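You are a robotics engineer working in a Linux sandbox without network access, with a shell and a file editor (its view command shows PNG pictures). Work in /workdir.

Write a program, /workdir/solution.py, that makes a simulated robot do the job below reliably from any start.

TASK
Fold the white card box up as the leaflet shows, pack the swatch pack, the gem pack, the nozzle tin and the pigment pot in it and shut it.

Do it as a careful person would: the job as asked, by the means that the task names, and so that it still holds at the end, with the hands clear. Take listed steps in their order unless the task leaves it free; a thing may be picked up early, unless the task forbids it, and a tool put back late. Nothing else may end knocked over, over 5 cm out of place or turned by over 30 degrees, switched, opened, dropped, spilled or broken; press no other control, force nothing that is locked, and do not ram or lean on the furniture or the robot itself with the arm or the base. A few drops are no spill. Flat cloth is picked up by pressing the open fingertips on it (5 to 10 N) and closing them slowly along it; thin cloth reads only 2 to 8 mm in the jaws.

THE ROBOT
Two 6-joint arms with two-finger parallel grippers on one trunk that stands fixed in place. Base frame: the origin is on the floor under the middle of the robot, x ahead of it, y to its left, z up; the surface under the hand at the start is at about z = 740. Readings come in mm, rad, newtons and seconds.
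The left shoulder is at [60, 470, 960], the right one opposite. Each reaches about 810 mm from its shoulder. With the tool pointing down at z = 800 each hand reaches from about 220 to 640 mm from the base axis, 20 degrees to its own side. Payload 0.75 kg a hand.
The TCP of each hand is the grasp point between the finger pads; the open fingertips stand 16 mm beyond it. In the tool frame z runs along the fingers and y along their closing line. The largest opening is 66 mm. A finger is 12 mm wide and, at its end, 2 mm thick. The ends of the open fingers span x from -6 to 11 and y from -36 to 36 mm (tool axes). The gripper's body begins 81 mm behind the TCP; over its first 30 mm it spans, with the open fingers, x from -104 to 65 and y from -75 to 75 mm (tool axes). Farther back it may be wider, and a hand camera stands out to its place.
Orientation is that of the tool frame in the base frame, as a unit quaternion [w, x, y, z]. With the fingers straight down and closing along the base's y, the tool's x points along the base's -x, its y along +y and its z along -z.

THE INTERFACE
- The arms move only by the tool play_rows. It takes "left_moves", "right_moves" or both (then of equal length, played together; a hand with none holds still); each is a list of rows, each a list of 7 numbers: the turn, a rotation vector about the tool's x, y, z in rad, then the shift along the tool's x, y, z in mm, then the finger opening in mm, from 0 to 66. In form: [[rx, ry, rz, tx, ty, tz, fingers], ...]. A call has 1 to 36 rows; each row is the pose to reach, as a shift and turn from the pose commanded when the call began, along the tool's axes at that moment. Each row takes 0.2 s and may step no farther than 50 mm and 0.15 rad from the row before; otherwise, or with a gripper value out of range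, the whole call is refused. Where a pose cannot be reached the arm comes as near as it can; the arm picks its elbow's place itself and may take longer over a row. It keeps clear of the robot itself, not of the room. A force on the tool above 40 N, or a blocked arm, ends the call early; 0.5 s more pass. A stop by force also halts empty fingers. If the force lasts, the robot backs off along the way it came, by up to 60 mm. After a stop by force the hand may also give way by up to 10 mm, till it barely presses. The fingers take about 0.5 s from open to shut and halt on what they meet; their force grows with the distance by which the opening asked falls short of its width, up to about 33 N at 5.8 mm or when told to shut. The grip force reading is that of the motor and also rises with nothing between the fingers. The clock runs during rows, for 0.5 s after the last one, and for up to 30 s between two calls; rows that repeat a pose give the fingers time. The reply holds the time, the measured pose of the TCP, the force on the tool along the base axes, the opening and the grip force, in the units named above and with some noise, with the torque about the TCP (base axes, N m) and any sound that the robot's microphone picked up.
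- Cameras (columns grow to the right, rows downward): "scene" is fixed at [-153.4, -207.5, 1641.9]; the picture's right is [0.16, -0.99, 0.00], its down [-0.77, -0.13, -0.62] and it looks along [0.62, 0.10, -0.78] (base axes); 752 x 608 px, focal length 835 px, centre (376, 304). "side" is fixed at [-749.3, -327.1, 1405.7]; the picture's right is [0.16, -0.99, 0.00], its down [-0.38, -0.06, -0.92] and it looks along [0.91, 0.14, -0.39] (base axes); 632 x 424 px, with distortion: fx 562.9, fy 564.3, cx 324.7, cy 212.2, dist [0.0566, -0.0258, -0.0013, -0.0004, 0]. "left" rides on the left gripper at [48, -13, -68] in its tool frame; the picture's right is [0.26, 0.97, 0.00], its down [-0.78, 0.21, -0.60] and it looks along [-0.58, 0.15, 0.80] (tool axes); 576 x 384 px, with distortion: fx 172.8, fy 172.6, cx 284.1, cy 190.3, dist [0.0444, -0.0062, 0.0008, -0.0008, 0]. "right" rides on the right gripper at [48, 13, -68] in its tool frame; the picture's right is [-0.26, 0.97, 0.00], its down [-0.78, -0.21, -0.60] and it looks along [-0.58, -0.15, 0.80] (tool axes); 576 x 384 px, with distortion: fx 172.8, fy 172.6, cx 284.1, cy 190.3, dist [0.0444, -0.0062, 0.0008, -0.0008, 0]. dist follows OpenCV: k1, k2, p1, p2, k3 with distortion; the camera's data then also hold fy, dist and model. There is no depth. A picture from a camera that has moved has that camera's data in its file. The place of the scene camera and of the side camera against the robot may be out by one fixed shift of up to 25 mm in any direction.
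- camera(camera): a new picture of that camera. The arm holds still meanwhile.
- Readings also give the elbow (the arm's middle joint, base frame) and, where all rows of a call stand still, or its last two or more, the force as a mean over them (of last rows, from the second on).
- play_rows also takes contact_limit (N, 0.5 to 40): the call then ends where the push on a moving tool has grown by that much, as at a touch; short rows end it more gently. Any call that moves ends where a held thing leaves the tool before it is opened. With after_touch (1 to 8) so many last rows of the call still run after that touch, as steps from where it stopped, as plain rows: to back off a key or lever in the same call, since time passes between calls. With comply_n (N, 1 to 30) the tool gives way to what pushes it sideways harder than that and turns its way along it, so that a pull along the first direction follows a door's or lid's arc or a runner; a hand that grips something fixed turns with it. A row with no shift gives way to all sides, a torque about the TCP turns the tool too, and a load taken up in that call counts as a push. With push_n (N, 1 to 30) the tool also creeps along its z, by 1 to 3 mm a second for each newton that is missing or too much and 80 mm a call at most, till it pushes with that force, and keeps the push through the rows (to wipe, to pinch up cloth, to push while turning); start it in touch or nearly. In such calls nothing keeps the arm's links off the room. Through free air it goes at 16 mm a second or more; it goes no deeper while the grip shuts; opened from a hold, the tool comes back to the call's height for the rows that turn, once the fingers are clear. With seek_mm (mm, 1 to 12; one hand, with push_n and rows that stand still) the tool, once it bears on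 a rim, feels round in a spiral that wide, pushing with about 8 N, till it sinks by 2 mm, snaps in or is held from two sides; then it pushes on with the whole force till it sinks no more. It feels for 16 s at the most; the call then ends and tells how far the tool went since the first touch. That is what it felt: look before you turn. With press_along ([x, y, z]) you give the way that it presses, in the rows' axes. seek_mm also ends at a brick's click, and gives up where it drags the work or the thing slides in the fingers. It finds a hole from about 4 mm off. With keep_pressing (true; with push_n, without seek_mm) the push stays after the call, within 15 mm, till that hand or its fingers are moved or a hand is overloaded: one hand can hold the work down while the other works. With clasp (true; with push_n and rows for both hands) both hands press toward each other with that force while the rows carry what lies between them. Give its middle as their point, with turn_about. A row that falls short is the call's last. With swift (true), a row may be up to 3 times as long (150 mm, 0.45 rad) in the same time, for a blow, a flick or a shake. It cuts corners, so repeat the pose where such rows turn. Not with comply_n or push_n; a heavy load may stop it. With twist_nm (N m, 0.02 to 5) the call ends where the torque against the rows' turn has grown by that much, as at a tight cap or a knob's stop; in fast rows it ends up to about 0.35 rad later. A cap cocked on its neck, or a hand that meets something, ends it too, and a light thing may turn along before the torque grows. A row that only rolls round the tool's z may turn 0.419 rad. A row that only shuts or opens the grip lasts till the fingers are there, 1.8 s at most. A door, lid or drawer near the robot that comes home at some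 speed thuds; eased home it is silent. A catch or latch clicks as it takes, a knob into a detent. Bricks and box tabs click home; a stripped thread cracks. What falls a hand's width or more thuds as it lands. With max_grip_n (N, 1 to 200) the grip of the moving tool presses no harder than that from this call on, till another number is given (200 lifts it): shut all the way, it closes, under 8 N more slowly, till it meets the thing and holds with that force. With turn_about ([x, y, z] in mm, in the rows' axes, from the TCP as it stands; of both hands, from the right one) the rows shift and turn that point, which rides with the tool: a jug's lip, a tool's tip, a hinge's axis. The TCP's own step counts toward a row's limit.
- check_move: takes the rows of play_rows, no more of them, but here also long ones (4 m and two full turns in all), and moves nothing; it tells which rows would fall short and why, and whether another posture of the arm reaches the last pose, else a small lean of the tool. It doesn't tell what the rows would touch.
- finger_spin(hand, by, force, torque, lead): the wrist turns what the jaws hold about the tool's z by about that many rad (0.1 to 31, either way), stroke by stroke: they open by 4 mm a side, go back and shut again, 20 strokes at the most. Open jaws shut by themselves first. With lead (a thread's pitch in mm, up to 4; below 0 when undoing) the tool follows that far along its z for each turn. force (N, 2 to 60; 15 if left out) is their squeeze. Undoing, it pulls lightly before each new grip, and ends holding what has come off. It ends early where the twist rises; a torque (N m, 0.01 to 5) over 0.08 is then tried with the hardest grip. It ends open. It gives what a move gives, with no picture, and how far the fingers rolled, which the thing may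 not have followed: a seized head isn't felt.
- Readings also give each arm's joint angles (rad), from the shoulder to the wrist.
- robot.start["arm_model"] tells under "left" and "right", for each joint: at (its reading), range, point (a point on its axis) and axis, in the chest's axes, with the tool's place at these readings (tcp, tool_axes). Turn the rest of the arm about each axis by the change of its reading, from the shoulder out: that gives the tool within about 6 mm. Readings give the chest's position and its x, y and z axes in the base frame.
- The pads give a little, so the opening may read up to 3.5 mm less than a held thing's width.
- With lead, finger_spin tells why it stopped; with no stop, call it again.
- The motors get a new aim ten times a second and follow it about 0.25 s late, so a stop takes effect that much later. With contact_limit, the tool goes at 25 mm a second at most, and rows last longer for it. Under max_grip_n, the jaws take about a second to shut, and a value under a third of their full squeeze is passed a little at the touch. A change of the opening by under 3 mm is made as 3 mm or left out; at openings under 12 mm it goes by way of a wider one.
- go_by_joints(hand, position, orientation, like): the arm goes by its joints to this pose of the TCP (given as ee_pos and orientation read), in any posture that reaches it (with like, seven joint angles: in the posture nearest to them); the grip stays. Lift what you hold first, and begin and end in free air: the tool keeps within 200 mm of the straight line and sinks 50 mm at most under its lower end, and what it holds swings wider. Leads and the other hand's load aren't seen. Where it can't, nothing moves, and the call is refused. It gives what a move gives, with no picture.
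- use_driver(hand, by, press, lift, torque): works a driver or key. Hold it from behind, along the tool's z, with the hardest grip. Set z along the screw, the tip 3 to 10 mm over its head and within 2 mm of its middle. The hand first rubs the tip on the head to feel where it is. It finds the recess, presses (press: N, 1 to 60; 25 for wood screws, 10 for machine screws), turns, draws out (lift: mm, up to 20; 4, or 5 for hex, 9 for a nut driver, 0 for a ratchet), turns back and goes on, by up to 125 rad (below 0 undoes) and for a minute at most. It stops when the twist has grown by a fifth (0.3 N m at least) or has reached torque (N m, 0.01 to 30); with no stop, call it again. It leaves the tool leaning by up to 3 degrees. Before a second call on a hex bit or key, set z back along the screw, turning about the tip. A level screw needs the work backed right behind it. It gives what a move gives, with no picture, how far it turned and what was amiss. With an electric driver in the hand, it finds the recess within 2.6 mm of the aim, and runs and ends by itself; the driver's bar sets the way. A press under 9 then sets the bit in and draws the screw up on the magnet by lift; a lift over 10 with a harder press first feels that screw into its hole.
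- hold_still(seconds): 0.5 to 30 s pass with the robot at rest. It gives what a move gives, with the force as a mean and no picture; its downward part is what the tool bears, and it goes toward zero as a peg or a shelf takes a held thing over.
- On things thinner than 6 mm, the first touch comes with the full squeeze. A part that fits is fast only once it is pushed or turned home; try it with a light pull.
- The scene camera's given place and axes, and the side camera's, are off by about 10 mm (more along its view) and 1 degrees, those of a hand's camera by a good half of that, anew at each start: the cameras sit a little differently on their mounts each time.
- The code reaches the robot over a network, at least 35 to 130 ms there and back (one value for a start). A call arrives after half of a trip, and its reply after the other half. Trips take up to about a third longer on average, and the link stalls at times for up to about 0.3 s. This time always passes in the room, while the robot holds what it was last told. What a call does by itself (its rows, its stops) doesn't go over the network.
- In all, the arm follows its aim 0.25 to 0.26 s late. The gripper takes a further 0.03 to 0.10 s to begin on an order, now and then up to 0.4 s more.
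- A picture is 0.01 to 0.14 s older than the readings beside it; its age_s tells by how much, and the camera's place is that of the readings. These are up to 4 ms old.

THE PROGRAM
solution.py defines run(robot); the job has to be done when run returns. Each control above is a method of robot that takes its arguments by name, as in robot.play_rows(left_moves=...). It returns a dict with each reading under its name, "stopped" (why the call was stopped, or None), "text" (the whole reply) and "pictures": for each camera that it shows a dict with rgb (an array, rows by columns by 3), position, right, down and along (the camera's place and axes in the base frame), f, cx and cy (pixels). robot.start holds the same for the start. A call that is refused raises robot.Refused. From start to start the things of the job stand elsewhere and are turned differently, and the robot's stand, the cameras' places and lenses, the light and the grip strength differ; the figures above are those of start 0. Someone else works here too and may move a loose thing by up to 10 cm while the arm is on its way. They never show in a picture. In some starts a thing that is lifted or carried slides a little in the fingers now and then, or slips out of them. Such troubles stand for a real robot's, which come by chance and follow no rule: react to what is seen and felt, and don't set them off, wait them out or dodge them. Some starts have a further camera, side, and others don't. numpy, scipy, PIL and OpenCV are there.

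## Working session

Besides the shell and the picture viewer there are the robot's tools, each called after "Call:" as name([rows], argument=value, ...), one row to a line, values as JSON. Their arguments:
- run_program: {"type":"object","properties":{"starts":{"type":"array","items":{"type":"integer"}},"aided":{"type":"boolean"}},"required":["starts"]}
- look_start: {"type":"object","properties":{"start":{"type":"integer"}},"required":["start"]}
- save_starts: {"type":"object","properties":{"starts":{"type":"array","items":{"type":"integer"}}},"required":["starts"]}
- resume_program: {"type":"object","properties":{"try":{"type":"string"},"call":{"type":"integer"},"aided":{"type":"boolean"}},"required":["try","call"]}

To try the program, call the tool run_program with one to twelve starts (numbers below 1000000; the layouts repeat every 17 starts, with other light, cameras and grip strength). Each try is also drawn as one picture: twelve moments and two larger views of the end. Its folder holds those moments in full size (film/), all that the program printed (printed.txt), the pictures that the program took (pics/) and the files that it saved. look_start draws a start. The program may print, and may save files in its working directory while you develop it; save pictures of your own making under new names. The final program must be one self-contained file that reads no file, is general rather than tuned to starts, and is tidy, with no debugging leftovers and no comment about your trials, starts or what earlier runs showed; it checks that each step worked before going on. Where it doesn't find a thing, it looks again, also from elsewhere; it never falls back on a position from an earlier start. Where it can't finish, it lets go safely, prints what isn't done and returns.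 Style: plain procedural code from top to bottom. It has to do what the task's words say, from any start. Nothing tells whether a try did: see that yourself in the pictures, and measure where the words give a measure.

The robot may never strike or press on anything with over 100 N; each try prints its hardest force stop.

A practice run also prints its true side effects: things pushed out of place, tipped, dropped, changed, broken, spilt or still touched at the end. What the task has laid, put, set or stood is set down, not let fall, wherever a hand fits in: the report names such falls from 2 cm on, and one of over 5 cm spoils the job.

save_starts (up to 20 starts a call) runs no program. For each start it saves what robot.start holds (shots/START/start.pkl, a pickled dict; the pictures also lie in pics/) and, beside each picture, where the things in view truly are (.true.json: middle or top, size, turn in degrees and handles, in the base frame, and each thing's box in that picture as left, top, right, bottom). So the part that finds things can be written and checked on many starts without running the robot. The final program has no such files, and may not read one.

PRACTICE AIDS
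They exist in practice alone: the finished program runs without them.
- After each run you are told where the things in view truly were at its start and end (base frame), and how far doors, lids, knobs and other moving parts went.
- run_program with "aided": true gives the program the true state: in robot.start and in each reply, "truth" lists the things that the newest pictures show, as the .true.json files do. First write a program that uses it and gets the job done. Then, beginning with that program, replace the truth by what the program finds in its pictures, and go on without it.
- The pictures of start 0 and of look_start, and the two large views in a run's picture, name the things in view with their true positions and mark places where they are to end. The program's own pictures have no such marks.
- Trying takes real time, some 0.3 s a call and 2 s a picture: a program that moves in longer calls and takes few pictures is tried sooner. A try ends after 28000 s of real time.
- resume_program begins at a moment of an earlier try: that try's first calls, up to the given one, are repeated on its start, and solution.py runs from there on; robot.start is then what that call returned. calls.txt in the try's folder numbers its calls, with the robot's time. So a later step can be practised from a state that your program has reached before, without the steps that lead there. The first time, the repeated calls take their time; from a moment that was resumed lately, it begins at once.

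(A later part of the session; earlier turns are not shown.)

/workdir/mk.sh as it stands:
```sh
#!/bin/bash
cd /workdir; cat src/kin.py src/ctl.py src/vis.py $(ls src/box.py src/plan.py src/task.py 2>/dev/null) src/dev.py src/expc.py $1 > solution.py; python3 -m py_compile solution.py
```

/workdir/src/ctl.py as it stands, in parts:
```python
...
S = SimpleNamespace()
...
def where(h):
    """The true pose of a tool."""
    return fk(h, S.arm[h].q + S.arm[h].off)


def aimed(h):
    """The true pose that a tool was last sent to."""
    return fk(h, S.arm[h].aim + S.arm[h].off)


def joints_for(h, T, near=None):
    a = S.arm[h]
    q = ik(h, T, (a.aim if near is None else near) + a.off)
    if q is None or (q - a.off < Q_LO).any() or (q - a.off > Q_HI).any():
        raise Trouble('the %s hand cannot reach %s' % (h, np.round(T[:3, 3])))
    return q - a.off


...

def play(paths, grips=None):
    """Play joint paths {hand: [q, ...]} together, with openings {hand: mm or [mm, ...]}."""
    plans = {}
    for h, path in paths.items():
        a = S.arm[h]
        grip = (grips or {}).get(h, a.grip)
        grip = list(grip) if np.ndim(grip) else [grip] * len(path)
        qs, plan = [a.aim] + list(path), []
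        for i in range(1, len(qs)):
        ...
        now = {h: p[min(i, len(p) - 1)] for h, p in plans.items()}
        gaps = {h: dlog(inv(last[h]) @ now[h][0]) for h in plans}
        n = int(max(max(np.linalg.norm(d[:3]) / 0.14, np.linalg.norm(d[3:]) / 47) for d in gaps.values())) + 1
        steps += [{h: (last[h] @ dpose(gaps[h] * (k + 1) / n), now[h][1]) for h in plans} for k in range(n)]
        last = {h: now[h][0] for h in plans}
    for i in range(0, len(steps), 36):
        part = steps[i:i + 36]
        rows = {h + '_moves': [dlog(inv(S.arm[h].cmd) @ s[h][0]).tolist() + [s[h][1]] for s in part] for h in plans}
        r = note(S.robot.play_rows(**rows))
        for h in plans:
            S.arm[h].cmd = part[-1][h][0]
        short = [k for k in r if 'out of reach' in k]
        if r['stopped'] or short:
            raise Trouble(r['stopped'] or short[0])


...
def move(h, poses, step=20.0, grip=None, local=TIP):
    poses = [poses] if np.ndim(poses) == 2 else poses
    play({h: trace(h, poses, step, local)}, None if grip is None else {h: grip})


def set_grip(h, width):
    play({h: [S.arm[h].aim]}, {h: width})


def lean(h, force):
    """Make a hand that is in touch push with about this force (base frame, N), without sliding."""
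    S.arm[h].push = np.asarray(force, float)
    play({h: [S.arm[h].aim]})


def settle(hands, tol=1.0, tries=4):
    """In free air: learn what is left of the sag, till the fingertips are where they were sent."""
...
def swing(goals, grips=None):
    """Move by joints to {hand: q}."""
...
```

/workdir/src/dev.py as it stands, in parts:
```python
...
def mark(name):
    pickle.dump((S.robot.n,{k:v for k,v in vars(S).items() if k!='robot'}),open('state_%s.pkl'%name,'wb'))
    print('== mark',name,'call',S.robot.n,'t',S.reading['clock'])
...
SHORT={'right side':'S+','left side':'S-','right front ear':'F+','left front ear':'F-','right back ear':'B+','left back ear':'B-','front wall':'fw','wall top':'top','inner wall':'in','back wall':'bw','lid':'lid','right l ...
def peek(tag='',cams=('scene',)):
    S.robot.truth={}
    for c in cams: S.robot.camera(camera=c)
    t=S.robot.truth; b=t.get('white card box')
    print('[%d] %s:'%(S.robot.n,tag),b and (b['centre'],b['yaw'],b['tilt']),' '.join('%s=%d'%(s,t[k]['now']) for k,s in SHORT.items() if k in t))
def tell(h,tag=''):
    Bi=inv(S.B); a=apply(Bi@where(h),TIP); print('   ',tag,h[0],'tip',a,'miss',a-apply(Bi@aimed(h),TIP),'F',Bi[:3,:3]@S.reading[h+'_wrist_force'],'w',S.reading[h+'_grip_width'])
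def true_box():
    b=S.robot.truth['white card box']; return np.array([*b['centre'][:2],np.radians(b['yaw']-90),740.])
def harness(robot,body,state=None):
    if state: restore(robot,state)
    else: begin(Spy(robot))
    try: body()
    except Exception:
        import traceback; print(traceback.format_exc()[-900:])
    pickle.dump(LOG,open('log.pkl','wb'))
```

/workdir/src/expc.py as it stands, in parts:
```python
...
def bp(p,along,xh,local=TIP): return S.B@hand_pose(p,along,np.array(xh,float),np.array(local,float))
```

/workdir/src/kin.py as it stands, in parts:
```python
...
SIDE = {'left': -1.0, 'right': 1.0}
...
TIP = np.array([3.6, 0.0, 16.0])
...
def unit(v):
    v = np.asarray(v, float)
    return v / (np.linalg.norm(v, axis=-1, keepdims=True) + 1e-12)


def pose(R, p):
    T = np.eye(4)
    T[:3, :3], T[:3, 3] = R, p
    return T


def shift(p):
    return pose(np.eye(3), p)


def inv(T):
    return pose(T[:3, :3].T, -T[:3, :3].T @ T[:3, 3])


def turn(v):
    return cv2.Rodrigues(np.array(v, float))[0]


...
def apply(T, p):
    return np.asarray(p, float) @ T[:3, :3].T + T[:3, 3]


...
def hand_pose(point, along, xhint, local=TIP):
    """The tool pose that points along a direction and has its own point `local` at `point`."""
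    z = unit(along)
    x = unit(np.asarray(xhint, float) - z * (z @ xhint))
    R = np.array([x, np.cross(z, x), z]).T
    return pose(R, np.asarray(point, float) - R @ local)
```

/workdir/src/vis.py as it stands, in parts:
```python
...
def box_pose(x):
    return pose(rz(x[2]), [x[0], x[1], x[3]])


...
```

Call:
resume_program(try="011_start8", call=36, aided=true)

```text
start 8: the program ran to its end; ended at 108 s after 32 calls; force stops 0; side effects: kit box is still touched; picture: runs/014_start8/film.png
truly, at the start (base frame, mm): white card box middle [451.0, -26.0, 741.0], turned -178.0 degrees; swatch pack middle [340.0, 253.0, 750.0], turned -175.0 degrees; white card box inside top [451.0, -28.0, 743.0], turned -178.0 degrees; gem pack middle [545.0, 210.0, 750.0], turned -103.0 degrees; nozzle tin middle [527.0, 305.0, 750.0], turned 120.0 degrees; pigment pot middle [620.0, 288.0, 751.0], turned -149.0 degrees; white card box right side middle [338.0, -31.0, 741.0], turned to -0.0 degrees (shut 90.0, open 0.0); white card box right back ear middle [343.0, -133.0, 741.0], turned to 0.0 degrees (shut 90.0, open 0.0); white card box right front ear middle [334.0, 72.0, 741.0], turned to -0.0 degrees (shut 90.0, open 0.0); white card box back wall middle [456.0, -129.0, 741.0], turned to -0.0 degrees (shut 90.0, open 0.0); white card box front wall middle [447.0, 77.0, 741.0], turned to -0.0 degrees (shut 90.0, open 0.0); white card box wall top middle [446.0, 107.0, 741.0], turned to -0.0 degrees (shut 90.0, open 0.0); white card box inner wall middle [445.0, 137.0, 741.0], turned to -0.0 degrees (shut 90.0, open 0.0); white card box right lid wing middle [358.0, -234.0, 741.0], turned to 0.0 degrees (shut 90.0, open 0.0); white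 card box left side middle [564.0, -21.0, 741.0], turned to -0.0 degrees (shut 90.0, open 0.0); white card box lid middle [460.0, -227.0, 741.0], turned to 0.0 degrees (shut 90.0, open 0.0)
truly, at the end (base frame, mm): white card box middle [456.0, -26.0, 741.0], turned -177.0 degrees; swatch pack middle [340.0, 253.0, 750.0], turned -175.0 degrees; white card box inside top [457.0, -28.0, 743.0], turned -177.0 degrees; gem pack middle [545.0, 210.0, 750.0], turned -103.0 degrees; nozzle tin middle [527.0, 305.0, 750.0], turned 120.0 degrees; pigment pot middle [620.0, 288.0, 751.0], turned -149.0 degrees; white card box front wall middle [451.0, 77.0, 742.0], turned to 0.0 degrees (shut 90.0, open 0.0); white card box right side middle [343.0, -31.0, 742.0], turned to 0.5 degrees (shut 90.0, open 0.0); white card box wall top middle [450.0, 107.0, 742.0], turned to -0.0 degrees (shut 90.0, open 0.0); white card box left front ear middle [564.0, 82.0, 742.0], turned to 0.0 degrees (shut 90.0, open 0.0); white card box left side middle [569.0, -20.0, 742.0], turned to 0.0 degrees (shut 90.0, open 0.0); white card box right back ear middle [349.0, -134.0, 742.0], turned to 0.0 degrees (shut 90.0, open 0.0); white card box inner wall middle [448.0, 137.0, 742.0], turned to -0.0 degrees (shut 90.0, open 0.0); white card box right front ear middle [339.0, 71.0, 742.0], turned to 0.0 degrees (shut 90.0, open 0.0); white card box back wall middle [462.0, -129.0, 742.0], turned to 0.0 degrees (shut 90.0, open 0.0); white card box left back ear middle [574.0, -123.0, 742.0], turned to 0.0 degrees (shut 90.0, open 0.0)
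truly, parts that move: white card box right side turns from 90 (shut) to 0 (open) degrees: -0 at the start, -0 to 3.2 on the way, 0.5 at the end; white card box right back ear turns from 90 (shut) to 0 (open) degrees: 0 at the start, 0 to 0 on the way, 0 at the end; white card box right front ear turns from 90 (shut) to 0 (open) degrees: -0 at the start, -0 to -0 on the way, 0 at the end; white card box back wall turns from 90 (shut) to 0 (open) degrees: -0 at the start, -0 to -0 on the way, 0 at the end; white card box front wall turns from 90 (shut) to 0 (open) degrees: -0 at the start, -0 to -0 on the way, 0 at the end; white card box wall top turns from 90 (shut) to 0 (open) degrees: -0 at the start, -0 to -0 on the way, -0 at the end; white card box inner wall turns from 90 (shut) to 0 (open) degrees: -0 at the start, -0 to -0 on the way, -0 at the end; white card box right lid wing turns from 90 (shut) to 0 (open) degrees: 0 at the start, 0 to 0 on the way, 0 at the end
     l tip [ 43.9 -28.3   4.5] miss [-1.1 -3.3  2.5] F [ 5.9  7.  17.4] w 0.0
    down [-23.5 148.    0.5] [-6.3  3.9  6.3] L [ 43.4 -28.7   4.4] S+=0.0 F+=0.0 B+=0.0
    in [-18.6 137.    0.8] [-10.4  11.2   7.7] L [ 43.6 -29.6   4.5] S+=0.0 F+=0.0 B+=0.0
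    (130, 4) [-18.6 135.6   1.3] [ 1.1  4.1 -4.2] L [ 44.5 -30.8   4.7] S+=0.4 F+=0.0 B+=0.0
    (129, 8) [-18.9 135.2   3.8] [ 0.5  4.3 -4.4] L [ 44.5 -31.    4.7] S+=3.2 F+=0.0 B+=0.0
    (127, 12) [-19.4 125.9  13.4] [ 1.7 -0.3 -2.4] L [ 44.5 -31.7   4.5] S+=0.5 F+=0.0 B+=0.0
    (124, 16) [-19.1 122.9  15.6] [-0.6  0.1 -2.3] L [ 44.5 -31.8   4.5] S+=0.5 F+=0.0 B+=0.0
    (118, 22) [-19.9 116.8  21.9] [ 0.3 -1.  -2.4] L [ 44.5 -31.8   4.5] S+=0.5 F+=0.0 B+=0.0
    (108, 26) [-19.9 106.1  25.1] [-4.4  2.5  0.9] L [ 44.4 -31.8   4.5] S+=0.5 F+=0.0 B+=0.0
    (98, 28) [-19.3  97.1  27.9] [-5.7  3.9  1.8] L [ 44.4 -31.9   4.5] S+=0.5 F+=0.0 B+=0.0
    (89, 30) [-19.6  87.7  29.7] [-5.   3.9  1.6] L [ 44.3 -31.8   4.5] S+=0.5 F+=0.0 B+=0.0
    back [-20.3 144.6  29.2] [ 5.4 -2.7 -2.2] L [ 44.3 -31.9   4.5] S+=0.5 F+=0.0 B+=0.0
== mark up call 65 t 97.2
    later [-20.3 144.6  29.2] [ 5.4 -2.7 -2.2] L [ 44.3 -31.9   4.5] S+=0.5 F+=0.0 B+=0.0
[68] : ([456.0, -26.0, 741.0], -177.0, 0) S+=0 S-=0 F+=0 F-=0 B+=0 B-=0 fw=0 top=0 in=0 bw=0
```

```bash
cd /workdir && cat > src/exp7.py <<'E'
def ang(*names):
    S.robot.truth={}; S.robot.camera(camera='right'); t=S.robot.truth
    return ' '.join('%s=%.1f'%(s,t[k]['now']) for k,s in SHORT.items() if k in t and s in names)
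def body():
    h='right'; R=S.B[:3,:3]
    lean('left',[0,0,-14]); tell('left')
    tilt,grip=20,50
    t=np.radians(tilt); A=[0,-np.sin(t),-np.cos(t)]; X=[-1,0,0]
    T=bp([0,0,0],A,X); sy=np.sign((inv(S.B)@T)[1,1]); L=TIP+[0,sy*grip/2,0]
    def tl(tag): 
        Bi=inv(S.B); a=apply(Bi@where(h),L); print('   ',tag,a,Bi[:3,:3]@S.reading[h+'_wrist_force'],'L',apply(Bi@where('left'),TIP),ang('S+'))
    swing({h:joints_for(h,bp([-20,150,50],A,X,L))},{h:grip})
    move(h,bp([-20,146,8],A,X,L),10); settle(h)
    move(h,bp([-20,146,0.0],A,X,L),2); tl('down')
    move(h,bp([-20,137,0.0],A,X,L),2); tl('in')
    S.arm['left'].push=R@[0,4,-14]; S.arm[h].push=R@[0,-10,0]; play({k:[S.arm[k].aim] for k in SIDE}); tl('lean')
    def arc(a,r=50.5): a=np.radians(a); return [-20,86.5+r*np.cos(a),r*np.sin(a)]
    for a in (3,6,10,14,18,24,30):
        S.arm[h].push=R@[0,-10*np.cos(np.radians(a)),-10*np.sin(np.radians(a))+min(a,6)/3]
        move(h,bp(arc(a),A,X,L),1.0); tl(a)
    mark('up')
    S.arm[h].push=np.zeros(3); move(h,bp(arc(30,65),A,X,L),3); tl('back')
    S.robot.hold_still(seconds=10); tl('later')
    peek('',('scene',))
def run(robot): harness(robot,body,'/workdir/runs/011_start8/state_held.pkl')
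E
./mk.sh src/exp7.py
```

```text
(no output)
```

Call:
resume_program(try="011_start8", call=36, aided=true)

```text
start 8: the program ran to its end; ended at 103 s after 32 calls; force stops 0; side effects: kit box is still touched; picture: runs/015_start8/film.png
truly, at the start (base frame, mm): white card box middle [451.0, -26.0, 741.0], turned -178.0 degrees; swatch pack middle [340.0, 253.0, 750.0], turned -175.0 degrees; white card box inside top [451.0, -28.0, 743.0], turned -178.0 degrees; gem pack middle [545.0, 210.0, 750.0], turned -103.0 degrees; nozzle tin middle [527.0, 305.0, 750.0], turned 120.0 degrees; pigment pot middle [620.0, 288.0, 751.0], turned -149.0 degrees; white card box right side middle [338.0, -31.0, 741.0], turned to -0.0 degrees (shut 90.0, open 0.0); white card box right back ear middle [343.0, -133.0, 741.0], turned to 0.0 degrees (shut 90.0, open 0.0); white card box right front ear middle [334.0, 72.0, 741.0], turned to -0.0 degrees (shut 90.0, open 0.0); white card box back wall middle [456.0, -129.0, 741.0], turned to -0.0 degrees (shut 90.0, open 0.0); white card box front wall middle [447.0, 77.0, 741.0], turned to -0.0 degrees (shut 90.0, open 0.0); white card box wall top middle [446.0, 107.0, 741.0], turned to -0.0 degrees (shut 90.0, open 0.0); white card box inner wall middle [445.0, 137.0, 741.0], turned to -0.0 degrees (shut 90.0, open 0.0); white card box right lid wing middle [358.0, -234.0, 741.0], turned to 0.0 degrees (shut 90.0, open 0.0); white card box left side middle [564.0, -21.0, 741.0], turned to -0.0 degrees (shut 90.0, open 0.0); white card box lid middle [460.0, -227.0, 741.0], turned to 0.0 degrees (shut 90.0, open 0.0)
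truly, at the end (base frame, mm): white card box middle [454.0, -27.0, 741.0], turned -177.0 degrees; swatch pack middle [340.0, 253.0, 750.0], turned -175.0 degrees; white card box inside top [454.0, -29.0, 743.0], turned -177.0 degrees; gem pack middle [545.0, 210.0, 750.0], turned -103.0 degrees; nozzle tin middle [527.0, 305.0, 750.0], turned 120.0 degrees; pigment pot middle [620.0, 288.0, 751.0], turned -149.0 degrees; white card box front wall middle [449.0, 76.0, 742.0], turned to 0.0 degrees (shut 90.0, open 0.0); white card box right side middle [341.0, -33.0, 742.0], turned to 0.0 degrees (shut 90.0, open 0.0); white card box wall top middle [447.0, 106.0, 742.0], turned to -0.0 degrees (shut 90.0, open 0.0); white card box left front ear middle [562.0, 81.0, 742.0], turned to 0.0 degrees (shut 90.0, open 0.0); white card box left side middle [567.0, -22.0, 742.0], turned to 0.0 degrees (shut 90.0, open 0.0); white card box right back ear middle [346.0, -135.0, 742.0], turned to 0.0 degrees (shut 90.0, open 0.0); white card box inner wall middle [446.0, 135.0, 742.0], turned to -0.0 degrees (shut 90.0, open 0.0); white card box right front ear middle [336.0, 70.0, 742.0], turned to 0.0 degrees (shut 90.0, open 0.0); white card box back wall middle [459.0, -130.0, 741.0], turned to 0.0 degrees (shut 90.0, open 0.0); white card box left back ear middle [572.0, -124.0, 742.0], turned to 0.0 degrees (shut 90.0, open 0.0)
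truly, parts that move: white card box right side turns from 90 (shut) to 0 (open) degrees: -0 at the start, -0 to 11.1 on the way, 0 at the end; white card box right back ear turns from 90 (shut) to 0 (open) degrees: 0 at the start, 0 to 0 on the way, 0 at the end; white card box right front ear turns from 90 (shut) to 0 (open) degrees: -0 at the start, -0 to -0 on the way, 0 at the end; white card box back wall turns from 90 (shut) to 0 (open) degrees: -0 at the start, -0 to -0 on the way, 0 at the end; white card box front wall turns from 90 (shut) to 0 (open) degrees: -0 at the start, -0 to -0 on the way, 0 at the end; white card box wall top turns from 90 (shut) to 0 (open) degrees: -0 at the start, -0 to -0 on the way, -0 at the end; white card box inner wall turns from 90 (shut) to 0 (open) degrees: -0 at the start, -0 to -0 on the way, -0 at the end; white card box right lid wing turns from 90 (shut) to 0 (open) degrees: 0 at the start, 0 to 0 on the way, 0 at the end
     l tip [ 43.5 -28.5   4.5] miss [-1.5 -3.5  2.5] F [ 6.1  7.5 21.7] w 0.0
    down [-18.8 146.1   0.6] [ 0.8 -0.4  1.9] L [ 43.1 -28.9   4.5] S+=0.0
    in [-18.5 138.3   0.4] [-5.9  4.5  4. ] L [ 43.1 -29.    4.5] S+=-0.0
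    lean [-19.3 137.4   0.6] [-4.1  8.   1.7] L [ 42.9 -29.5   4.8] S+=0.0
    3 [-19.3 136.6   1.6] [-0.5  6.9 -3.9] L [ 42.8 -29.5   4.8] S+=0.8
    6 [-19.2 136.5   4.2] [ 0.   7.8 -3.9] L [ 42.9 -29.6   4.8] S+=3.5
    10 [-19.5 136.3   6.7] [-0.   6.5 -5. ] L [ 42.8 -29.7   4.8] S+=6.3
    14 [-19.7 135.7   8.5] [ 1.3  6.5 -4.8] L [ 42.9 -29.9   4.8] S+=8.5
    18 [-19.8 135.2  11.3] [ 2.   7.1 -4.9] L [ 42.9 -30.1   4.8] S+=11.1
    24 [-23.2 123.6  21.1] [-0.4  0.8 -3.2] L [ 42.8 -30.1   4.6] S+=0.0
    30 [-23.4 121.4  24.5] [-0.6  0.3 -2.7] L [ 42.7 -30.1   4.6] S+=0.0
== mark up call 63 t 90.9
    back [-19.7 142.9  31.4] [ 5.2 -2.8 -2.1] L [ 42.7 -30.1   4.6] S+=0.0
    later [-19.7 142.9  31.4] [ 5.2 -2.8 -2.1] L [ 42.7 -30.1   4.6] S+=0.0
[68] : ([454.0, -27.0, 741.0], -177.0, 0) S+=0 S-=0 F+=0 F-=0 B+=0 B-=0 fw=0 top=0 in=0 bw=0
```

```bash
cd /workdir && cat > src/exp7.py <<'E'
def ang(*names):
    S.robot.truth={}; S.robot.camera(camera='right'); t=S.robot.truth
    return ' '.join('%s=%.1f'%(s,t[k]['now']) for k,s in SHORT.items() if k in t and s in names)
def body():
    h='right'; R=S.B[:3,:3]
    lean('left',[0,0,-16]); tell('left')
    tilt,grip=12,60
    t=np.radians(tilt); A=[0,-np.sin(t),-np.cos(t)]; X=[-1,0,0]
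    T=bp([0,0,0],A,X); sy=np.sign((inv(S.B)@T)[1,1]); L=TIP+[0,sy*grip/2,0]
    def tl(tag): 
        Bi=inv(S.B); a=apply(Bi@where(h),L); print('   ',tag,a,Bi[:3,:3]@S.reading[h+'_wrist_force'],'L',apply(Bi@where('left'),TIP),S.reading[h+'_grip_width'],ang('S+'))
    swing({h:joints_for(h,bp([-20,150,50],A,X,L))},{h:grip})
    move(h,bp([-20,146,8],A,X,L),10); settle(h)
    move(h,bp([-20,146,-0.5],A,X,L),2); tl('down')
    move(h,bp([-20,137,-0.5],A,X,L),2); tl('in')
    N=18
    S.arm['left'].push=R@[0,8,-16]; S.arm[h].push=R@[0,-N,0]; play({k:[S.arm[k].aim] for k in SIDE}); tl('lean')
    def arc(a,r=50.5): a=np.radians(a); return [-20,86.5+r*np.cos(a),r*np.sin(a)]
    for a in (4,10,16,22,28,34,40):
        c,s=np.cos(np.radians(a)),np.sin(np.radians(a)); T=min(a/3,4)
        S.arm[h].push=R@[0,-N*c-T*s,-N*s+T*c]
        move(h,bp(arc(a),A,X,L),20.0); tl(a)
    mark('up')
    S.arm[h].push=np.zeros(3); move(h,bp(arc(30,65),A,X,L),3); tl('back')
    S.robot.hold_still(seconds=10); tl('later')
    peek('',('scene',))
def run(robot): harness(robot,body,'/workdir/runs/011_start8/state_held.pkl')
E
./mk.sh src/exp7.py
```

```text
(no output)
```

Call:
resume_program(try="011_start8", call=36, aided=true)

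```text
start 8: the program ran to its end; ended at 97 s after 29 calls; force stops 0; side effects: kit box is still touched; picture: runs/016_start8/film.png
truly, at the start (base frame, mm): white card box middle [451.0, -26.0, 741.0], turned -178.0 degrees; swatch pack middle [340.0, 253.0, 750.0], turned -175.0 degrees; white card box inside top [451.0, -28.0, 743.0], turned -178.0 degrees; gem pack middle [545.0, 210.0, 750.0], turned -103.0 degrees; nozzle tin middle [527.0, 305.0, 750.0], turned 120.0 degrees; pigment pot middle [620.0, 288.0, 751.0], turned -149.0 degrees; white card box right side middle [338.0, -31.0, 741.0], turned to -0.0 degrees (shut 90.0, open 0.0); white card box right back ear middle [343.0, -133.0, 741.0], turned to 0.0 degrees (shut 90.0, open 0.0); white card box right front ear middle [334.0, 72.0, 741.0], turned to -0.0 degrees (shut 90.0, open 0.0); white card box back wall middle [456.0, -129.0, 741.0], turned to -0.0 degrees (shut 90.0, open 0.0); white card box front wall middle [447.0, 77.0, 741.0], turned to -0.0 degrees (shut 90.0, open 0.0); white card box wall top middle [446.0, 107.0, 741.0], turned to -0.0 degrees (shut 90.0, open 0.0); white card box inner wall middle [445.0, 137.0, 741.0], turned to -0.0 degrees (shut 90.0, open 0.0); white card box right lid wing middle [358.0, -234.0, 741.0], turned to 0.0 degrees (shut 90.0, open 0.0); white card box left side middle [564.0, -21.0, 741.0], turned to -0.0 degrees (shut 90.0, open 0.0); white card box lid middle [460.0, -227.0, 741.0], turned to 0.0 degrees (shut 90.0, open 0.0)
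truly, at the end (base frame, mm): white card box middle [459.0, -26.0, 741.0], turned -174.0 degrees; swatch pack middle [340.0, 253.0, 750.0], turned -175.0 degrees; white card box inside top [459.0, -28.0, 743.0], turned -174.0 degrees; gem pack middle [545.0, 210.0, 750.0], turned -103.0 degrees; nozzle tin middle [527.0, 305.0, 750.0], turned 120.0 degrees; pigment pot middle [620.0, 288.0, 751.0], turned -149.0 degrees; white card box right side middle [346.0, -37.0, 742.0], turned to 1.6 degrees (shut 90.0, open 0.0); white card box front wall middle [449.0, 77.0, 742.0], turned to 0.1 degrees (shut 90.0, open 0.0); white card box wall top middle [446.0, 106.0, 742.0], turned to -0.0 degrees (shut 90.0, open 0.0); white card box left front ear middle [561.0, 87.0, 742.0], turned to 0.0 degrees (shut 90.0, open 0.0); white card box left side middle [571.0, -15.0, 742.0], turned to 0.0 degrees (shut 90.0, open 0.0); white card box right back ear middle [356.0, -139.0, 742.0], turned to 0.0 degrees (shut 90.0, open 0.0); white card box inner wall middle [443.0, 136.0, 742.0], turned to -0.0 degrees (shut 90.0, open 0.0); white card box right front ear middle [336.0, 65.0, 742.0], turned to 0.0 degrees (shut 90.0, open 0.0); white card box back wall middle [469.0, -129.0, 741.0], turned to 0.0 degrees (shut 90.0, open 0.0); white card box left back ear middle [581.0, -117.0, 742.0], turned to 0.0 degrees (shut 90.0, open 0.0)
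truly, parts that move: white card box right side turns from 90 (shut) to 0 (open) degrees: -0 at the start, -0 to 17.2 on the way, 1.6 at the end; white card box right back ear turns from 90 (shut) to 0 (open) degrees: 0 at the start, 0 to 0 on the way, 0 at the end; white card box right front ear turns from 90 (shut) to 0 (open) degrees: -0 at the start, -0 to -0 on the way, 0 at the end; white card box back wall turns from 90 (shut) to 0 (open) degrees: -0 at the start, -0 to -0 on the way, 0 at the end; white card box front wall turns from 90 (shut) to 0 (open) degrees: -0 at the start, -0 to 0.1 on the way, 0.1 at the end; white card box wall top turns from 90 (shut) to 0 (open) degrees: -0 at the start, -0 to -0 on the way, -0 at the end; white card box inner wall turns from 90 (shut) to 0 (open) degrees: -0 at the start, -0 to -0 on the way, -0 at the end; white card box right lid wing turns from 90 (shut) to 0 (open) degrees: 0 at the start, 0 to 0 on the way, 0 at the end
     l tip [ 44.1 -28.2   4.4] miss [-0.9 -3.2  2.4] F [ 7.   6.8 20.9] w 0.0
    down [-20.5 146.    0.2] [-5.3  4.1  4. ] L [ 43.8 -28.6   4.3] 60.0 S+=0.0
    in [-19.6 140.8   0. ] [-6.   5.9  5.9] L [ 43.8 -28.6   4.3] 60.5 S+=0.0
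    lean [-20.3 136.9   0.5] [-9.3 16.8  3.8] L [ 43.8 -28.8   4.4] 62.5 S+=-0.0
    4 [-22.4 133.3   1.8] [-1.  10.7 -3.7] L [ 44.3 -29.7   4.7] 62.2 S+=1.2
    10 [-23.2 132.4   6.1] [-1.  10.8 -4.8] L [ 44.6 -29.9   4.6] 62.2 S+=5.7
    16 [-22.9 131.7   8.7] [-0.  10.1 -4.2] L [ 44.7 -30.    4.5] 62.2 S+=8.7
    22 [-24.  130.4  12.3] [-0.3  9.1 -4.6] L [ 44.8 -30.4   4.6] 62.0 S+=12.4
    28 [-26.6 128.9  13.8] [-0.1  9.8 -5.8] L [ 44.8 -30.7   4.6] 62.0 S+=14.1
    34 [-27.1 127.9  16.4] [-2.9  9.3 -5. ] L [ 44.8 -30.8   4.6] 62.0 S+=17.2
    40 [-30.8 111.9  25.6] [-0.  -0.2 -3.6] L [ 44.8 -30.8   4.6] 60.0 S+=1.6
== mark up call 60 t 83.9
    back [-20.9 144.   30.8] [ 5.4 -3.8 -2.6] L [ 44.8 -30.8   4.5] 60.0 S+=1.6
    later [-20.9 144.   30.8] [ 5.4 -3.8 -2.6] L [ 44.8 -30.8   4.5] 60.0 S+=1.6
[65] : ([459.0, -26.0, 741.0], -174.0, 0) S+=1 S-=0 F+=0 F-=0 B+=0 B-=0 fw=0 top=0 in=0 bw=0
```

```bash
cd /workdir && python3 - <<'E'
s=open('src/ctl.py').read()
s=s.replace("def play(paths, grips=None):","def play(paths, grips=None, **options):")
s=s.replace("S.robot.play_rows(**rows))","S.robot.play_rows(**rows, **options))")
s=s.replace("""def set_grip(h, width):
    play({h: [S.arm[h].aim]}, {h: width})""","""def set_grip(h, width, force=200):
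    play({h: [S.arm[h].aim]}, {h: width}, max_grip_n=force)""")
open('src/ctl.py','w').write(s)
E
cat >> src/dev.py <<'E'
def ang(cam,*names):
    S.robot.truth={}; S.robot.camera(camera=cam); t=S.robot.truth; b=t.get('white card box')
    return ' '.join('%s=%.1f'%(s,t[k]['now']) for k,s in SHORT.items() if k in t and s in names)+(' box %d %d %d %d'%(*b['centre'],b['yaw']) if b else '')
def about(p,axis,a):
    R=turn(unit(axis)*np.radians(a)); return pose(R,np.array(p,float)-R@np.array(p,float))
E
cat > src/exp7.py <<'E'
def body():
    h='right'; R=S.B[:3,:3]
    A=[np.sin(.4),0,-np.cos(.4)]; X=[1,0,0]
    T=hand_pose([0,0,0],A,np.array(X,float)); sy=np.sign(T[1,1]); Lo=TIP+[-5,sy*33,0]; Li=TIP+[-5,-sy*33,0]
    def tl(tag): 
        Bi=inv(S.B); w=S.reading[h+'_grip_width']; o=np.array([0,sy*w/2,0])
        print('   ',tag,'out',apply(Bi@where(h),TIP+[-5,0,0]+o),'in',apply(Bi@where(h),TIP+[-5,0,0]-o),'F',Bi[:3,:3]@S.reading[h+'_wrist_force'],'w',w,S.reading[h+'_finger_force'],ang(h,'S+'))
    P=about([0,78,3],[1,0,0],-3)@hand_pose([-10,78,3],A,np.array(X,float),Li)
    swing({h:joints_for(h,S.B@shift([0,0,50])@P)},{h:66})
    move(h,S.B@shift([0,0,8])@P,10); settle(h)
    move(h,S.B@shift([0,0,-1])@P,2); tl('down')
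    lean(h,[0,0,-18]); tl('lean')
    set_grip(h,0,11); tl('squeeze')
    mark('sq')
    for a in (6,12,18,24,32,40,48):
        move(h,S.B@about([0,80,3],[1,0,0],a)@shift([0,0,-1])@P,2); tl(a)
    peek('',('scene',))
    set_grip(h,66); tl('open')
    S.robot.hold_still(seconds=10); tl('later')
    mark('up')
def run(robot): harness(robot,body,'/workdir/runs/011_start8/state_cal.pkl')
E
./mk.sh src/exp7.py
```

```text
(no output)
```

Call:
resume_program(try="011_start8", call=28, aided=true)

```text
start 8: the program ran to its end; ended at 103 s after 31 calls; force stops 0; side effects: kit box is still touched; picture: runs/017_start8/film.png
truly, at the start (base frame, mm): white card box middle [451.0, -26.0, 741.0], turned -178.0 degrees; swatch pack middle [340.0, 253.0, 750.0], turned -175.0 degrees; white card box inside top [451.0, -28.0, 743.0], turned -178.0 degrees; gem pack middle [545.0, 210.0, 750.0], turned -103.0 degrees; nozzle tin middle [527.0, 305.0, 750.0], turned 120.0 degrees; pigment pot middle [620.0, 288.0, 751.0], turned -149.0 degrees; white card box right side middle [338.0, -31.0, 741.0], turned to -0.0 degrees (shut 90.0, open 0.0); white card box right back ear middle [343.0, -133.0, 741.0], turned to 0.0 degrees (shut 90.0, open 0.0); white card box right front ear middle [334.0, 72.0, 741.0], turned to -0.0 degrees (shut 90.0, open 0.0); white card box back wall middle [456.0, -129.0, 741.0], turned to -0.0 degrees (shut 90.0, open 0.0); white card box front wall middle [447.0, 77.0, 741.0], turned to -0.0 degrees (shut 90.0, open 0.0); white card box wall top middle [446.0, 107.0, 741.0], turned to -0.0 degrees (shut 90.0, open 0.0); white card box inner wall middle [445.0, 137.0, 741.0], turned to -0.0 degrees (shut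 90.0, open 0.0); white card box right lid wing middle [358.0, -234.0, 741.0], turned to 0.0 degrees (shut 90.0, open 0.0); white card box left side middle [564.0, -21.0, 741.0], turned to -0.0 degrees (shut 90.0, open 0.0); white card box lid middle [460.0, -227.0, 741.0], turned to 0.0 degrees (shut 90.0, open 0.0)
truly, at the end (base frame, mm): white card box middle [449.0, -24.0, 741.0], turned -177.0 degrees; swatch pack middle [340.0, 253.0, 750.0], turned -175.0 degrees; white card box inside top [449.0, -26.0, 743.0], turned -177.0 degrees; gem pack middle [545.0, 210.0, 750.0], turned -103.0 degrees; nozzle tin middle [527.0, 305.0, 750.0], turned 120.0 degrees; pigment pot middle [620.0, 288.0, 751.0], turned -149.0 degrees; white card box right side middle [337.0, -30.0, 750.0], turned to 19.3 degrees (shut 90.0, open 0.0); white card box right back ear middle [343.0, -132.0, 750.0], turned to 0.0 degrees (shut 90.0, open 0.0); white card box right front ear middle [332.0, 72.0, 750.0], turned to 0.0 degrees (shut 90.0, open 0.0); white card box back wall middle [454.0, -127.0, 742.0], turned to 0.1 degrees (shut 90.0, open 0.0); white card box front wall middle [443.0, 79.0, 742.0], turned to 0.0 degrees (shut 90.0, open 0.0); white card box wall top middle [441.0, 109.0, 742.0], turned to -0.0 degrees (shut 90.0, open 0.0); white card box right lid wing middle [358.0, -234.0, 742.0], turned to 0.0 degrees (shut 90.0, open 0.0); white card box inner wall middle [440.0, 138.0, 742.0], turned to -0.0 degrees (shut 90.0, open 0.0); white card box left side middle [562.0, -18.0, 742.0], turned to -0.0 degrees (shut 90.0, open 0.0); white card box lid middle [459.0, -225.0, 742.0], turned to -0.1 degrees (shut 90.0, open 0.0)
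truly, parts that move: white card box right side turns from 90 (shut) to 0 (open) degrees: -0 at the start, -0 to 47.2 on the way, 19.3 at the end; white card box right back ear turns from 90 (shut) to 0 (open) degrees: 0 at the start, 0 to 0 on the way, 0 at the end; white card box right front ear turns from 90 (shut) to 0 (open) degrees: -0 at the start, -0 to -0 on the way, 0 at the end; white card box back wall turns from 90 (shut) to 0 (open) degrees: -0 at the start, -0 to 0.1 on the way, 0.1 at the end; white card box front wall turns from 90 (shut) to 0 (open) degrees: -0 at the start, -0 to -0 on the way, 0 at the end; white card box wall top turns from 90 (shut) to 0 (open) degrees: -0 at the start, -0 to -0 on the way, -0 at the end; white card box inner wall turns from 90 (shut) to 0 (open) degrees: -0 at the start, -0 to -0 on the way, -0 at the end; white card box right lid wing turns from 90 (shut) to 0 (open) degrees: 0 at the start, 0 to 0 on the way, 0 at the end
    down out [ -8.6 144.1   0.1] in [-8.4 78.2  3.3] F [-2.7  1.8  3.7] w 66.0 0.0 S+=0.0 box 452 -26 742 -178
    lean out [ -8.3 144.1  -0.2] in [-8.2 78.2  2.8] F [-8.7  4.1 24. ] w 66.0 0.0 S+=0.0 box 452 -26 741 -178
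    squeeze out [ -7.4 142.1  -0.2] in [-7.1 82.2  2.5] F [-9.5  6.1 29.3] w 60.0 9.8 S+=-0.0 box 448 -25 741 -177
== mark sq call 40 t 73.1
    6 out [ -7.6 142.2   5.6] in [-7.2 82.3  2.6] F [-2.4  3.6 19.6] w 60.0 9.6 S+=6.3 box 448 -25 741 -177
    12 out [ -7.5 141.1  12. ] in [-7.1 82.4  2.8] F [-0.5  3.1 17.4] w 59.5 9.1 S+=13.2 box 448 -24 741 -177
    18 out [ -7.8 139.4  17.7] in [-7.2 84.4  2.9] F [-3.   3.3 18.9] w 57.0 9.2 S+=19.4 box 448 -24 741 -177
    24 out [ -7.6 137.5  22.9] in [-7.  87.1  3.4] F [-1.6  6.6 19.9] w 54.0 8.3 S+=25.1 box 448 -24 741 -177
    32 out [ -7.6 134.3  28.2] in [-7.1 90.6  3.6] F [ 0.7  2.6 19.2] w 50.2 9.3 S+=31.8 box 448 -24 741 -177
    40 out [ -7.8 130.3  34.1] in [-7.4 90.9  4.1] F [-0.   6.1 18.2] w 49.5 9.1 S+=39.4 box 448 -24 741 -177
    48 out [ -7.5 125.3  39.3] in [-7.1 90.4  4.2] F [ 0.8  5.7 18.5] w 49.5 10.3 S+=47.2 box 448 -25 741 -177
[55] : ([448.0, -25.0, 741.0], -177.0, 0) S+=47 S-=0 F+=0 B+=0 fw=0 top=0 in=0 bw=0 lid=0 W+=0
    open out [ -7.9 131.5  48. ] in [-7.1 88.8  3.4] F [-2.4  7.9 23.2] w 61.8 0.0 S+=19.3 box 448 -24 741 -177
    later out [ -7.9 131.5  48. ] in [-7.1 88.8  3.4] F [-2.4  7.9 23.2] w 61.8 0.0 S+=19.3 box 449 -24 741 -177
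== mark up call 59 t 91.8
```

```bash
cd /workdir && cat > src/exp7.py <<'E'
def body():
    S.B=box_pose(S.places[0]+[-2.5,1.7,0.015,0])
    h='right'; R=S.B[:3,:3]
    lean(h,[0,0,0]); move(h,shift([0,0,15])@aimed(h),5)
    A=[np.sin(.5),-.1,-np.cos(.5)]; X=np.array([1.,0,0])
    T=hand_pose([0,0,0],A,X); sy=np.sign(T[1,1]); L=TIP+[-5,sy*33,0]
    move(h,bp([-35,150,30],A,X,L))
    g='left'; AL=[-np.sin(.6),0,-np.cos(.6)]; XL=[-1,0,0]; LL=TIP+[-5,0,0]
    swing({g:joints_for(g,bp([10,-35,80],AL,XL,LL))},{g:66})
    move(g,bp([10,-35,10],AL,XL,LL),10); settle(g); move(g,bp([10,-35,2],AL,XL,LL),3); lean(g,[0,0,-16]); tell(g)
    def tl(tag): 
        Bi=inv(S.B); print('   ',tag,apply(Bi@where(h),L),'F',Bi[:3,:3]@S.reading[h+'_wrist_force'],ang(h,'S+'))
    move(h,bp([-35,146,6],A,X,L),5); settle(h); move(h,bp([-35,134,6],A,X,L),2); tl('in')
    mark('in')
    for v,z in ((130,12),(124,18),(115,24),(106,29)): move(h,bp([-35,v,z],A,X,L),2); tl((v,z))
    def arc(a,r=42): a=np.radians(a); return [-35,86.5+r*np.cos(a)+1.5*np.sin(a),1.5+r*np.sin(a)-1.5*np.cos(a)]
    move(h,bp([-35,135,29],A,X,L),3); tl('rel')
    for top in (90,110,130,150):
        move(h,[bp(arc(a),A,X,L) for a in range(50,top+1,10)],4); tl(top)
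        move(h,[bp(arc(a),A,X,L) for a in range(top-10,49,-10)]+[bp([-35,135,30],A,X,L)],4); tl('rel')
    peek('',('scene',))
    mark('up')
def run(robot): harness(robot,body,'/workdir/runs/017_start8/state_up.pkl')
E
./mk.sh src/exp7.py
```

```text
(no output)
```

Call:
resume_program(try="017_start8", call=59, aided=true)

```text
start 8: the program ran to its end; ended at 168 s after 42 calls; force stops 0; side effects: kit box is still touched; picture: runs/018_start8/film.png
truly, at the start (base frame, mm): white card box middle [451.0, -26.0, 741.0], turned -178.0 degrees; swatch pack middle [340.0, 253.0, 750.0], turned -175.0 degrees; white card box inside top [451.0, -28.0, 743.0], turned -178.0 degrees; gem pack middle [545.0, 210.0, 750.0], turned -103.0 degrees; nozzle tin middle [527.0, 305.0, 750.0], turned 120.0 degrees; pigment pot middle [620.0, 288.0, 751.0], turned -149.0 degrees; white card box right side middle [338.0, -31.0, 741.0], turned to -0.0 degrees (shut 90.0, open 0.0); white card box right back ear middle [343.0, -133.0, 741.0], turned to 0.0 degrees (shut 90.0, open 0.0); white card box right front ear middle [334.0, 72.0, 741.0], turned to -0.0 degrees (shut 90.0, open 0.0); white card box back wall middle [456.0, -129.0, 741.0], turned to -0.0 degrees (shut 90.0, open 0.0); white card box front wall middle [447.0, 77.0, 741.0], turned to -0.0 degrees (shut 90.0, open 0.0); white card box wall top middle [446.0, 107.0, 741.0], turned to -0.0 degrees (shut 90.0, open 0.0); white card box inner wall middle [445.0, 137.0, 741.0], turned to -0.0 degrees (shut 90.0, open 0.0); white card box right lid wing middle [358.0, -234.0, 741.0], turned to 0.0 degrees (shut 90.0, open 0.0); white card box left side middle [564.0, -21.0,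 741.0], turned to -0.0 degrees (shut 90.0, open 0.0); white card box lid middle [460.0, -227.0, 741.0], turned to 0.0 degrees (shut 90.0, open 0.0)
truly, at the end (base frame, mm): white card box middle [459.0, -32.0, 741.0], turned -178.0 degrees; swatch pack middle [340.0, 253.0, 750.0], turned -175.0 degrees; white card box inside top [459.0, -34.0, 743.0], turned -178.0 degrees; gem pack middle [545.0, 210.0, 750.0], turned -103.0 degrees; nozzle tin middle [527.0, 305.0, 750.0], turned 120.0 degrees; pigment pot middle [620.0, 288.0, 751.0], turned -149.0 degrees; white card box right side middle [348.0, -37.0, 751.0], turned to 20.7 degrees (shut 90.0, open 0.0); white card box right back ear middle [353.0, -139.0, 751.0], turned to -0.1 degrees (shut 90.0, open 0.0); white card box front wall middle [455.0, 71.0, 742.0], turned to 0.6 degrees (shut 90.0, open 0.0); white card box left side middle [572.0, -27.0, 742.0], turned to 0.1 degrees (shut 90.0, open 0.0); white card box wall top middle [454.0, 101.0, 742.0], turned to 0.8 degrees (shut 90.0, open 0.0); white card box left front ear middle [568.0, 75.0, 742.0], turned to 1.2 degrees (shut 90.0, open 0.0); white card box back wall middle [464.0, -135.0, 741.0], turned to 0.0 degrees (shut 90.0, open 0.0); white card box inner wall middle [452.0, 130.0, 743.0], turned to 0.6 degrees (shut 90.0, open 0.0); white card box right front ear middle [344.0, 65.0, 751.0], turned to 1.2 degrees (shut 90.0, open 0.0); white card box left back ear middle [577.0, -130.0, 742.0], turned to 1.1 degrees (shut 90.0, open 0.0)
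truly, parts that move: white card box right side turns from 90 (shut) to 0 (open) degrees: -0 at the start, -0 to 47.2 on the way, 20.7 at the end; white card box right back ear turns from 90 (shut) to 0 (open) degrees: 0 at the start, -0.1 to 0 on the way, -0.1 at the end; white card box right front ear turns from 90 (shut) to 0 (open) degrees: -0 at the start, -0 to 1.4 on the way, 1.2 at the end; white card box back wall turns from 90 (shut) to 0 (open) degrees: -0 at the start, -2.9 to 0.1 on the way, 0 at the end; white card box front wall turns from 90 (shut) to 0 (open) degrees: -0 at the start, -0 to 2.4 on the way, 0.6 at the end; white card box wall top turns from 90 (shut) to 0 (open) degrees: -0 at the start, -0 to 0.8 on the way, 0.8 at the end; white card box inner wall turns from 90 (shut) to 0 (open) degrees: -0 at the start, -0 to 0.6 on the way, 0.6 at the end; white card box right lid wing turns from 90 (shut) to 0 (open) degrees: 0 at the start, 0 to 0 on the way, 0 at the end
     l tip [  4.6 -37.    6.6] miss [-1.3 -2.   1.8] F [ 1.7  2.6 17.5] w 65.8
    in [-35.1 133.3   5.4] F [-3.1  3.7  1. ] S+=19.3 box 456 -33 741 -178
== mark in call 74 t 121.6
    (130, 12) [-35.9 130.2  11. ] F [-0.2  0.8 -3.5] S+=19.3 box 456 -33 741 -178
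    (124, 18) [-35.9 128.6  14.6] F [-2.1  5.2 -2.5] S+=23.1 box 456 -33 741 -178
    (115, 24) [-35.  125.3  19.6] F [-5.2 10.1 -1. ] S+=29.5 box 457 -33 741 -178
    (106, 29) [-33.7 117.9  25.3] F [-6.3 13.2  5.3] S+=39.7 box 459 -32 741 -178
    rel [-36.7 134.6  28.2] F [ 2.7 -3.1 -1.8] S+=20.7 box 459 -32 741 -178
    90 [-36.3  87.7  42.2] F [-2.9  3.9  1. ] S+=20.7 box 459 -32 741 -178
    rel [-36.6 134.6  28.5] F [ 3.8 -3.9 -2.6] S+=20.7 box 459 -32 741 -178
    110 [-36.1  72.   40. ] F [-2.7  4.9  1.9] S+=20.7 box 459 -32 741 -178
    rel [-36.1 135.2  28.8] F [ 3.  -3.9 -2.6] S+=20.7 box 459 -32 741 -178
    130 [-36.6  59.   33.3] F [-3.   4.4  1.9] S+=20.7 box 459 -32 741 -178
    rel [-35.3 134.9  29. ] F [ 2.6 -4.2 -3.4] S+=20.7 box 459 -32 741 -178
    150 [-36.7  49.5  22.3] F [-3.4  4.7  1.7] S+=20.7 box 459 -32 741 -178
    rel [-35.6 134.5  28.2] F [ 2.6 -3.5 -2.8] S+=20.7 box 459 -32 741 -178
[101] : ([459.0, -32.0, 741.0], -178.0, 0) S+=20 S-=0 F+=1 F-=1 B+=0 B-=1 fw=0 top=0 in=0 bw=0
== mark up call 101 t 168.0
```

View /workdir/runs/018_start8/film.png

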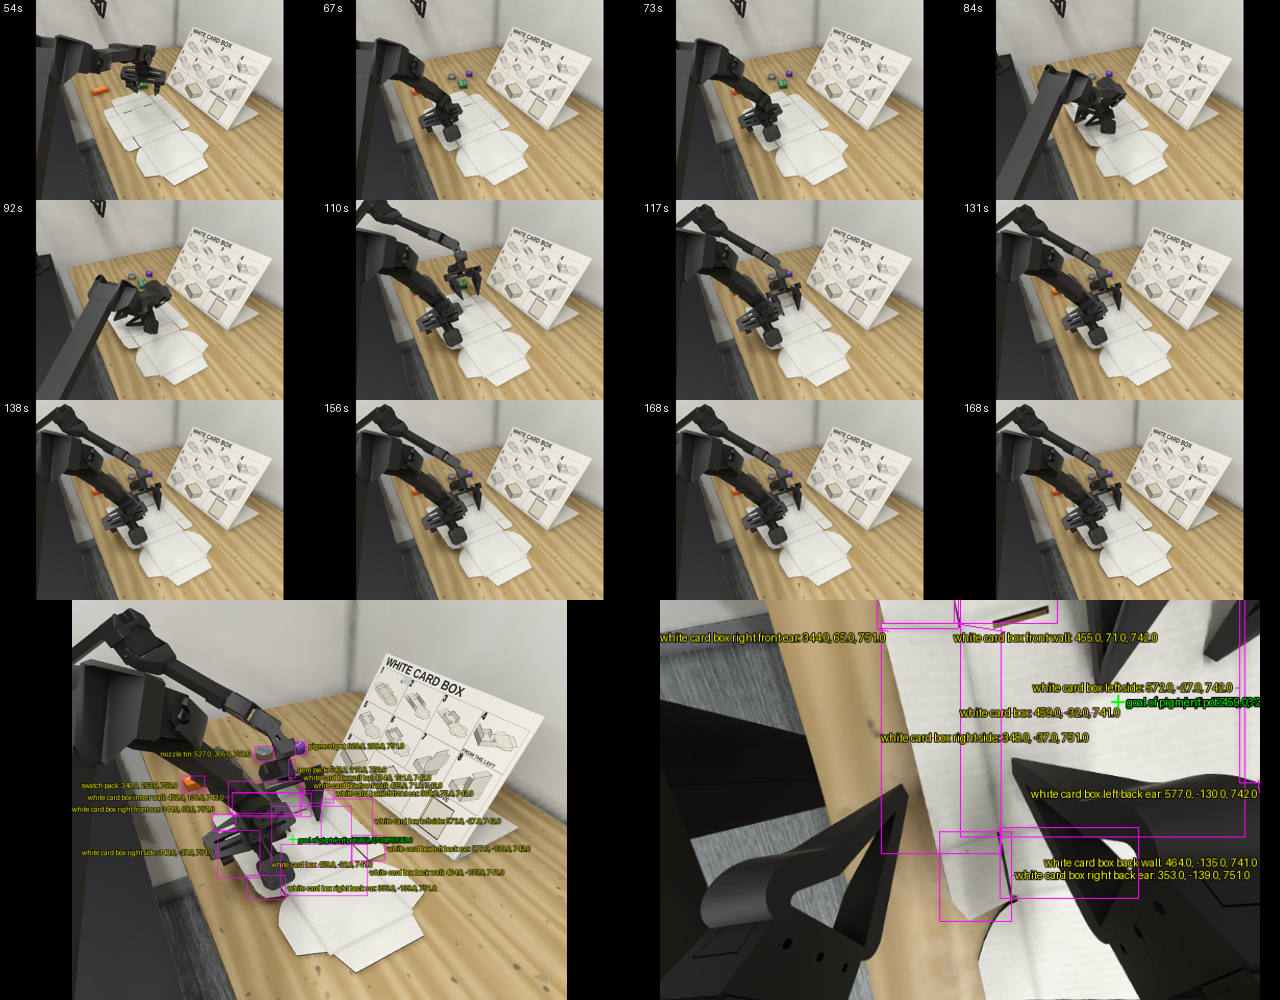

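```bash
cd /workdir && cat >> src/dev.py <<'E'
def rebox(true0=(451,-26,-268)):
    peek('rebox',('scene',)); S.B=box_pose(S.places[0]+(true_box()-[true0[0],true0[1],np.radians(true0[2]),740]))
E
cat > src/exp7.py <<'E'
def body():
    h='right'; rebox()
    A=[np.sin(.5),-.1,-np.cos(.5)]; X=np.array([1.,0,0])
    T=hand_pose([0,0,0],A,X); sy=np.sign(T[1,1]); L=TIP+[-5,sy*33,0]
    def tl(tag): 
        Bi=inv(S.B); s=ang(h,'S+'); print('   ',tag,apply(Bi@where(h),L),'F',Bi[:3,:3]@S.reading[h+'_wrist_force'],s)
        return S.robot.truth['right side']['now']
    def tip(a):
        c,s=np.cos(np.radians(a)),np.sin(np.radians(a))
        if a<=70: return [-35,86.5+53*c-5,53*s-11]
        return [-35,86.5+41*c-3*s,1.5+41*s+3*c]
    a0=20
    for top in (70,90,110,130,150,170):
        move(h,bp([-35,86.5+66*np.cos(np.radians(a0-8)),66*np.sin(np.radians(a0-8))-8],A,X,L),5)
        move(h,[bp(tip(a),A,X,L) for a in np.linspace(a0,top,int((top-a0)/8))],3); tl(top)
        move(h,[bp(tip(a),A,X,L) for a in np.linspace(top,a0-10,int((top-a0)/8))],5); a0=tl('rel')
    peek('',('scene',))
    mark('up')
def run(robot): harness(robot,body,'/workdir/runs/018_start8/state_in.pkl')
E
./mk.sh src/exp7.py
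```

```text
(no output)
```

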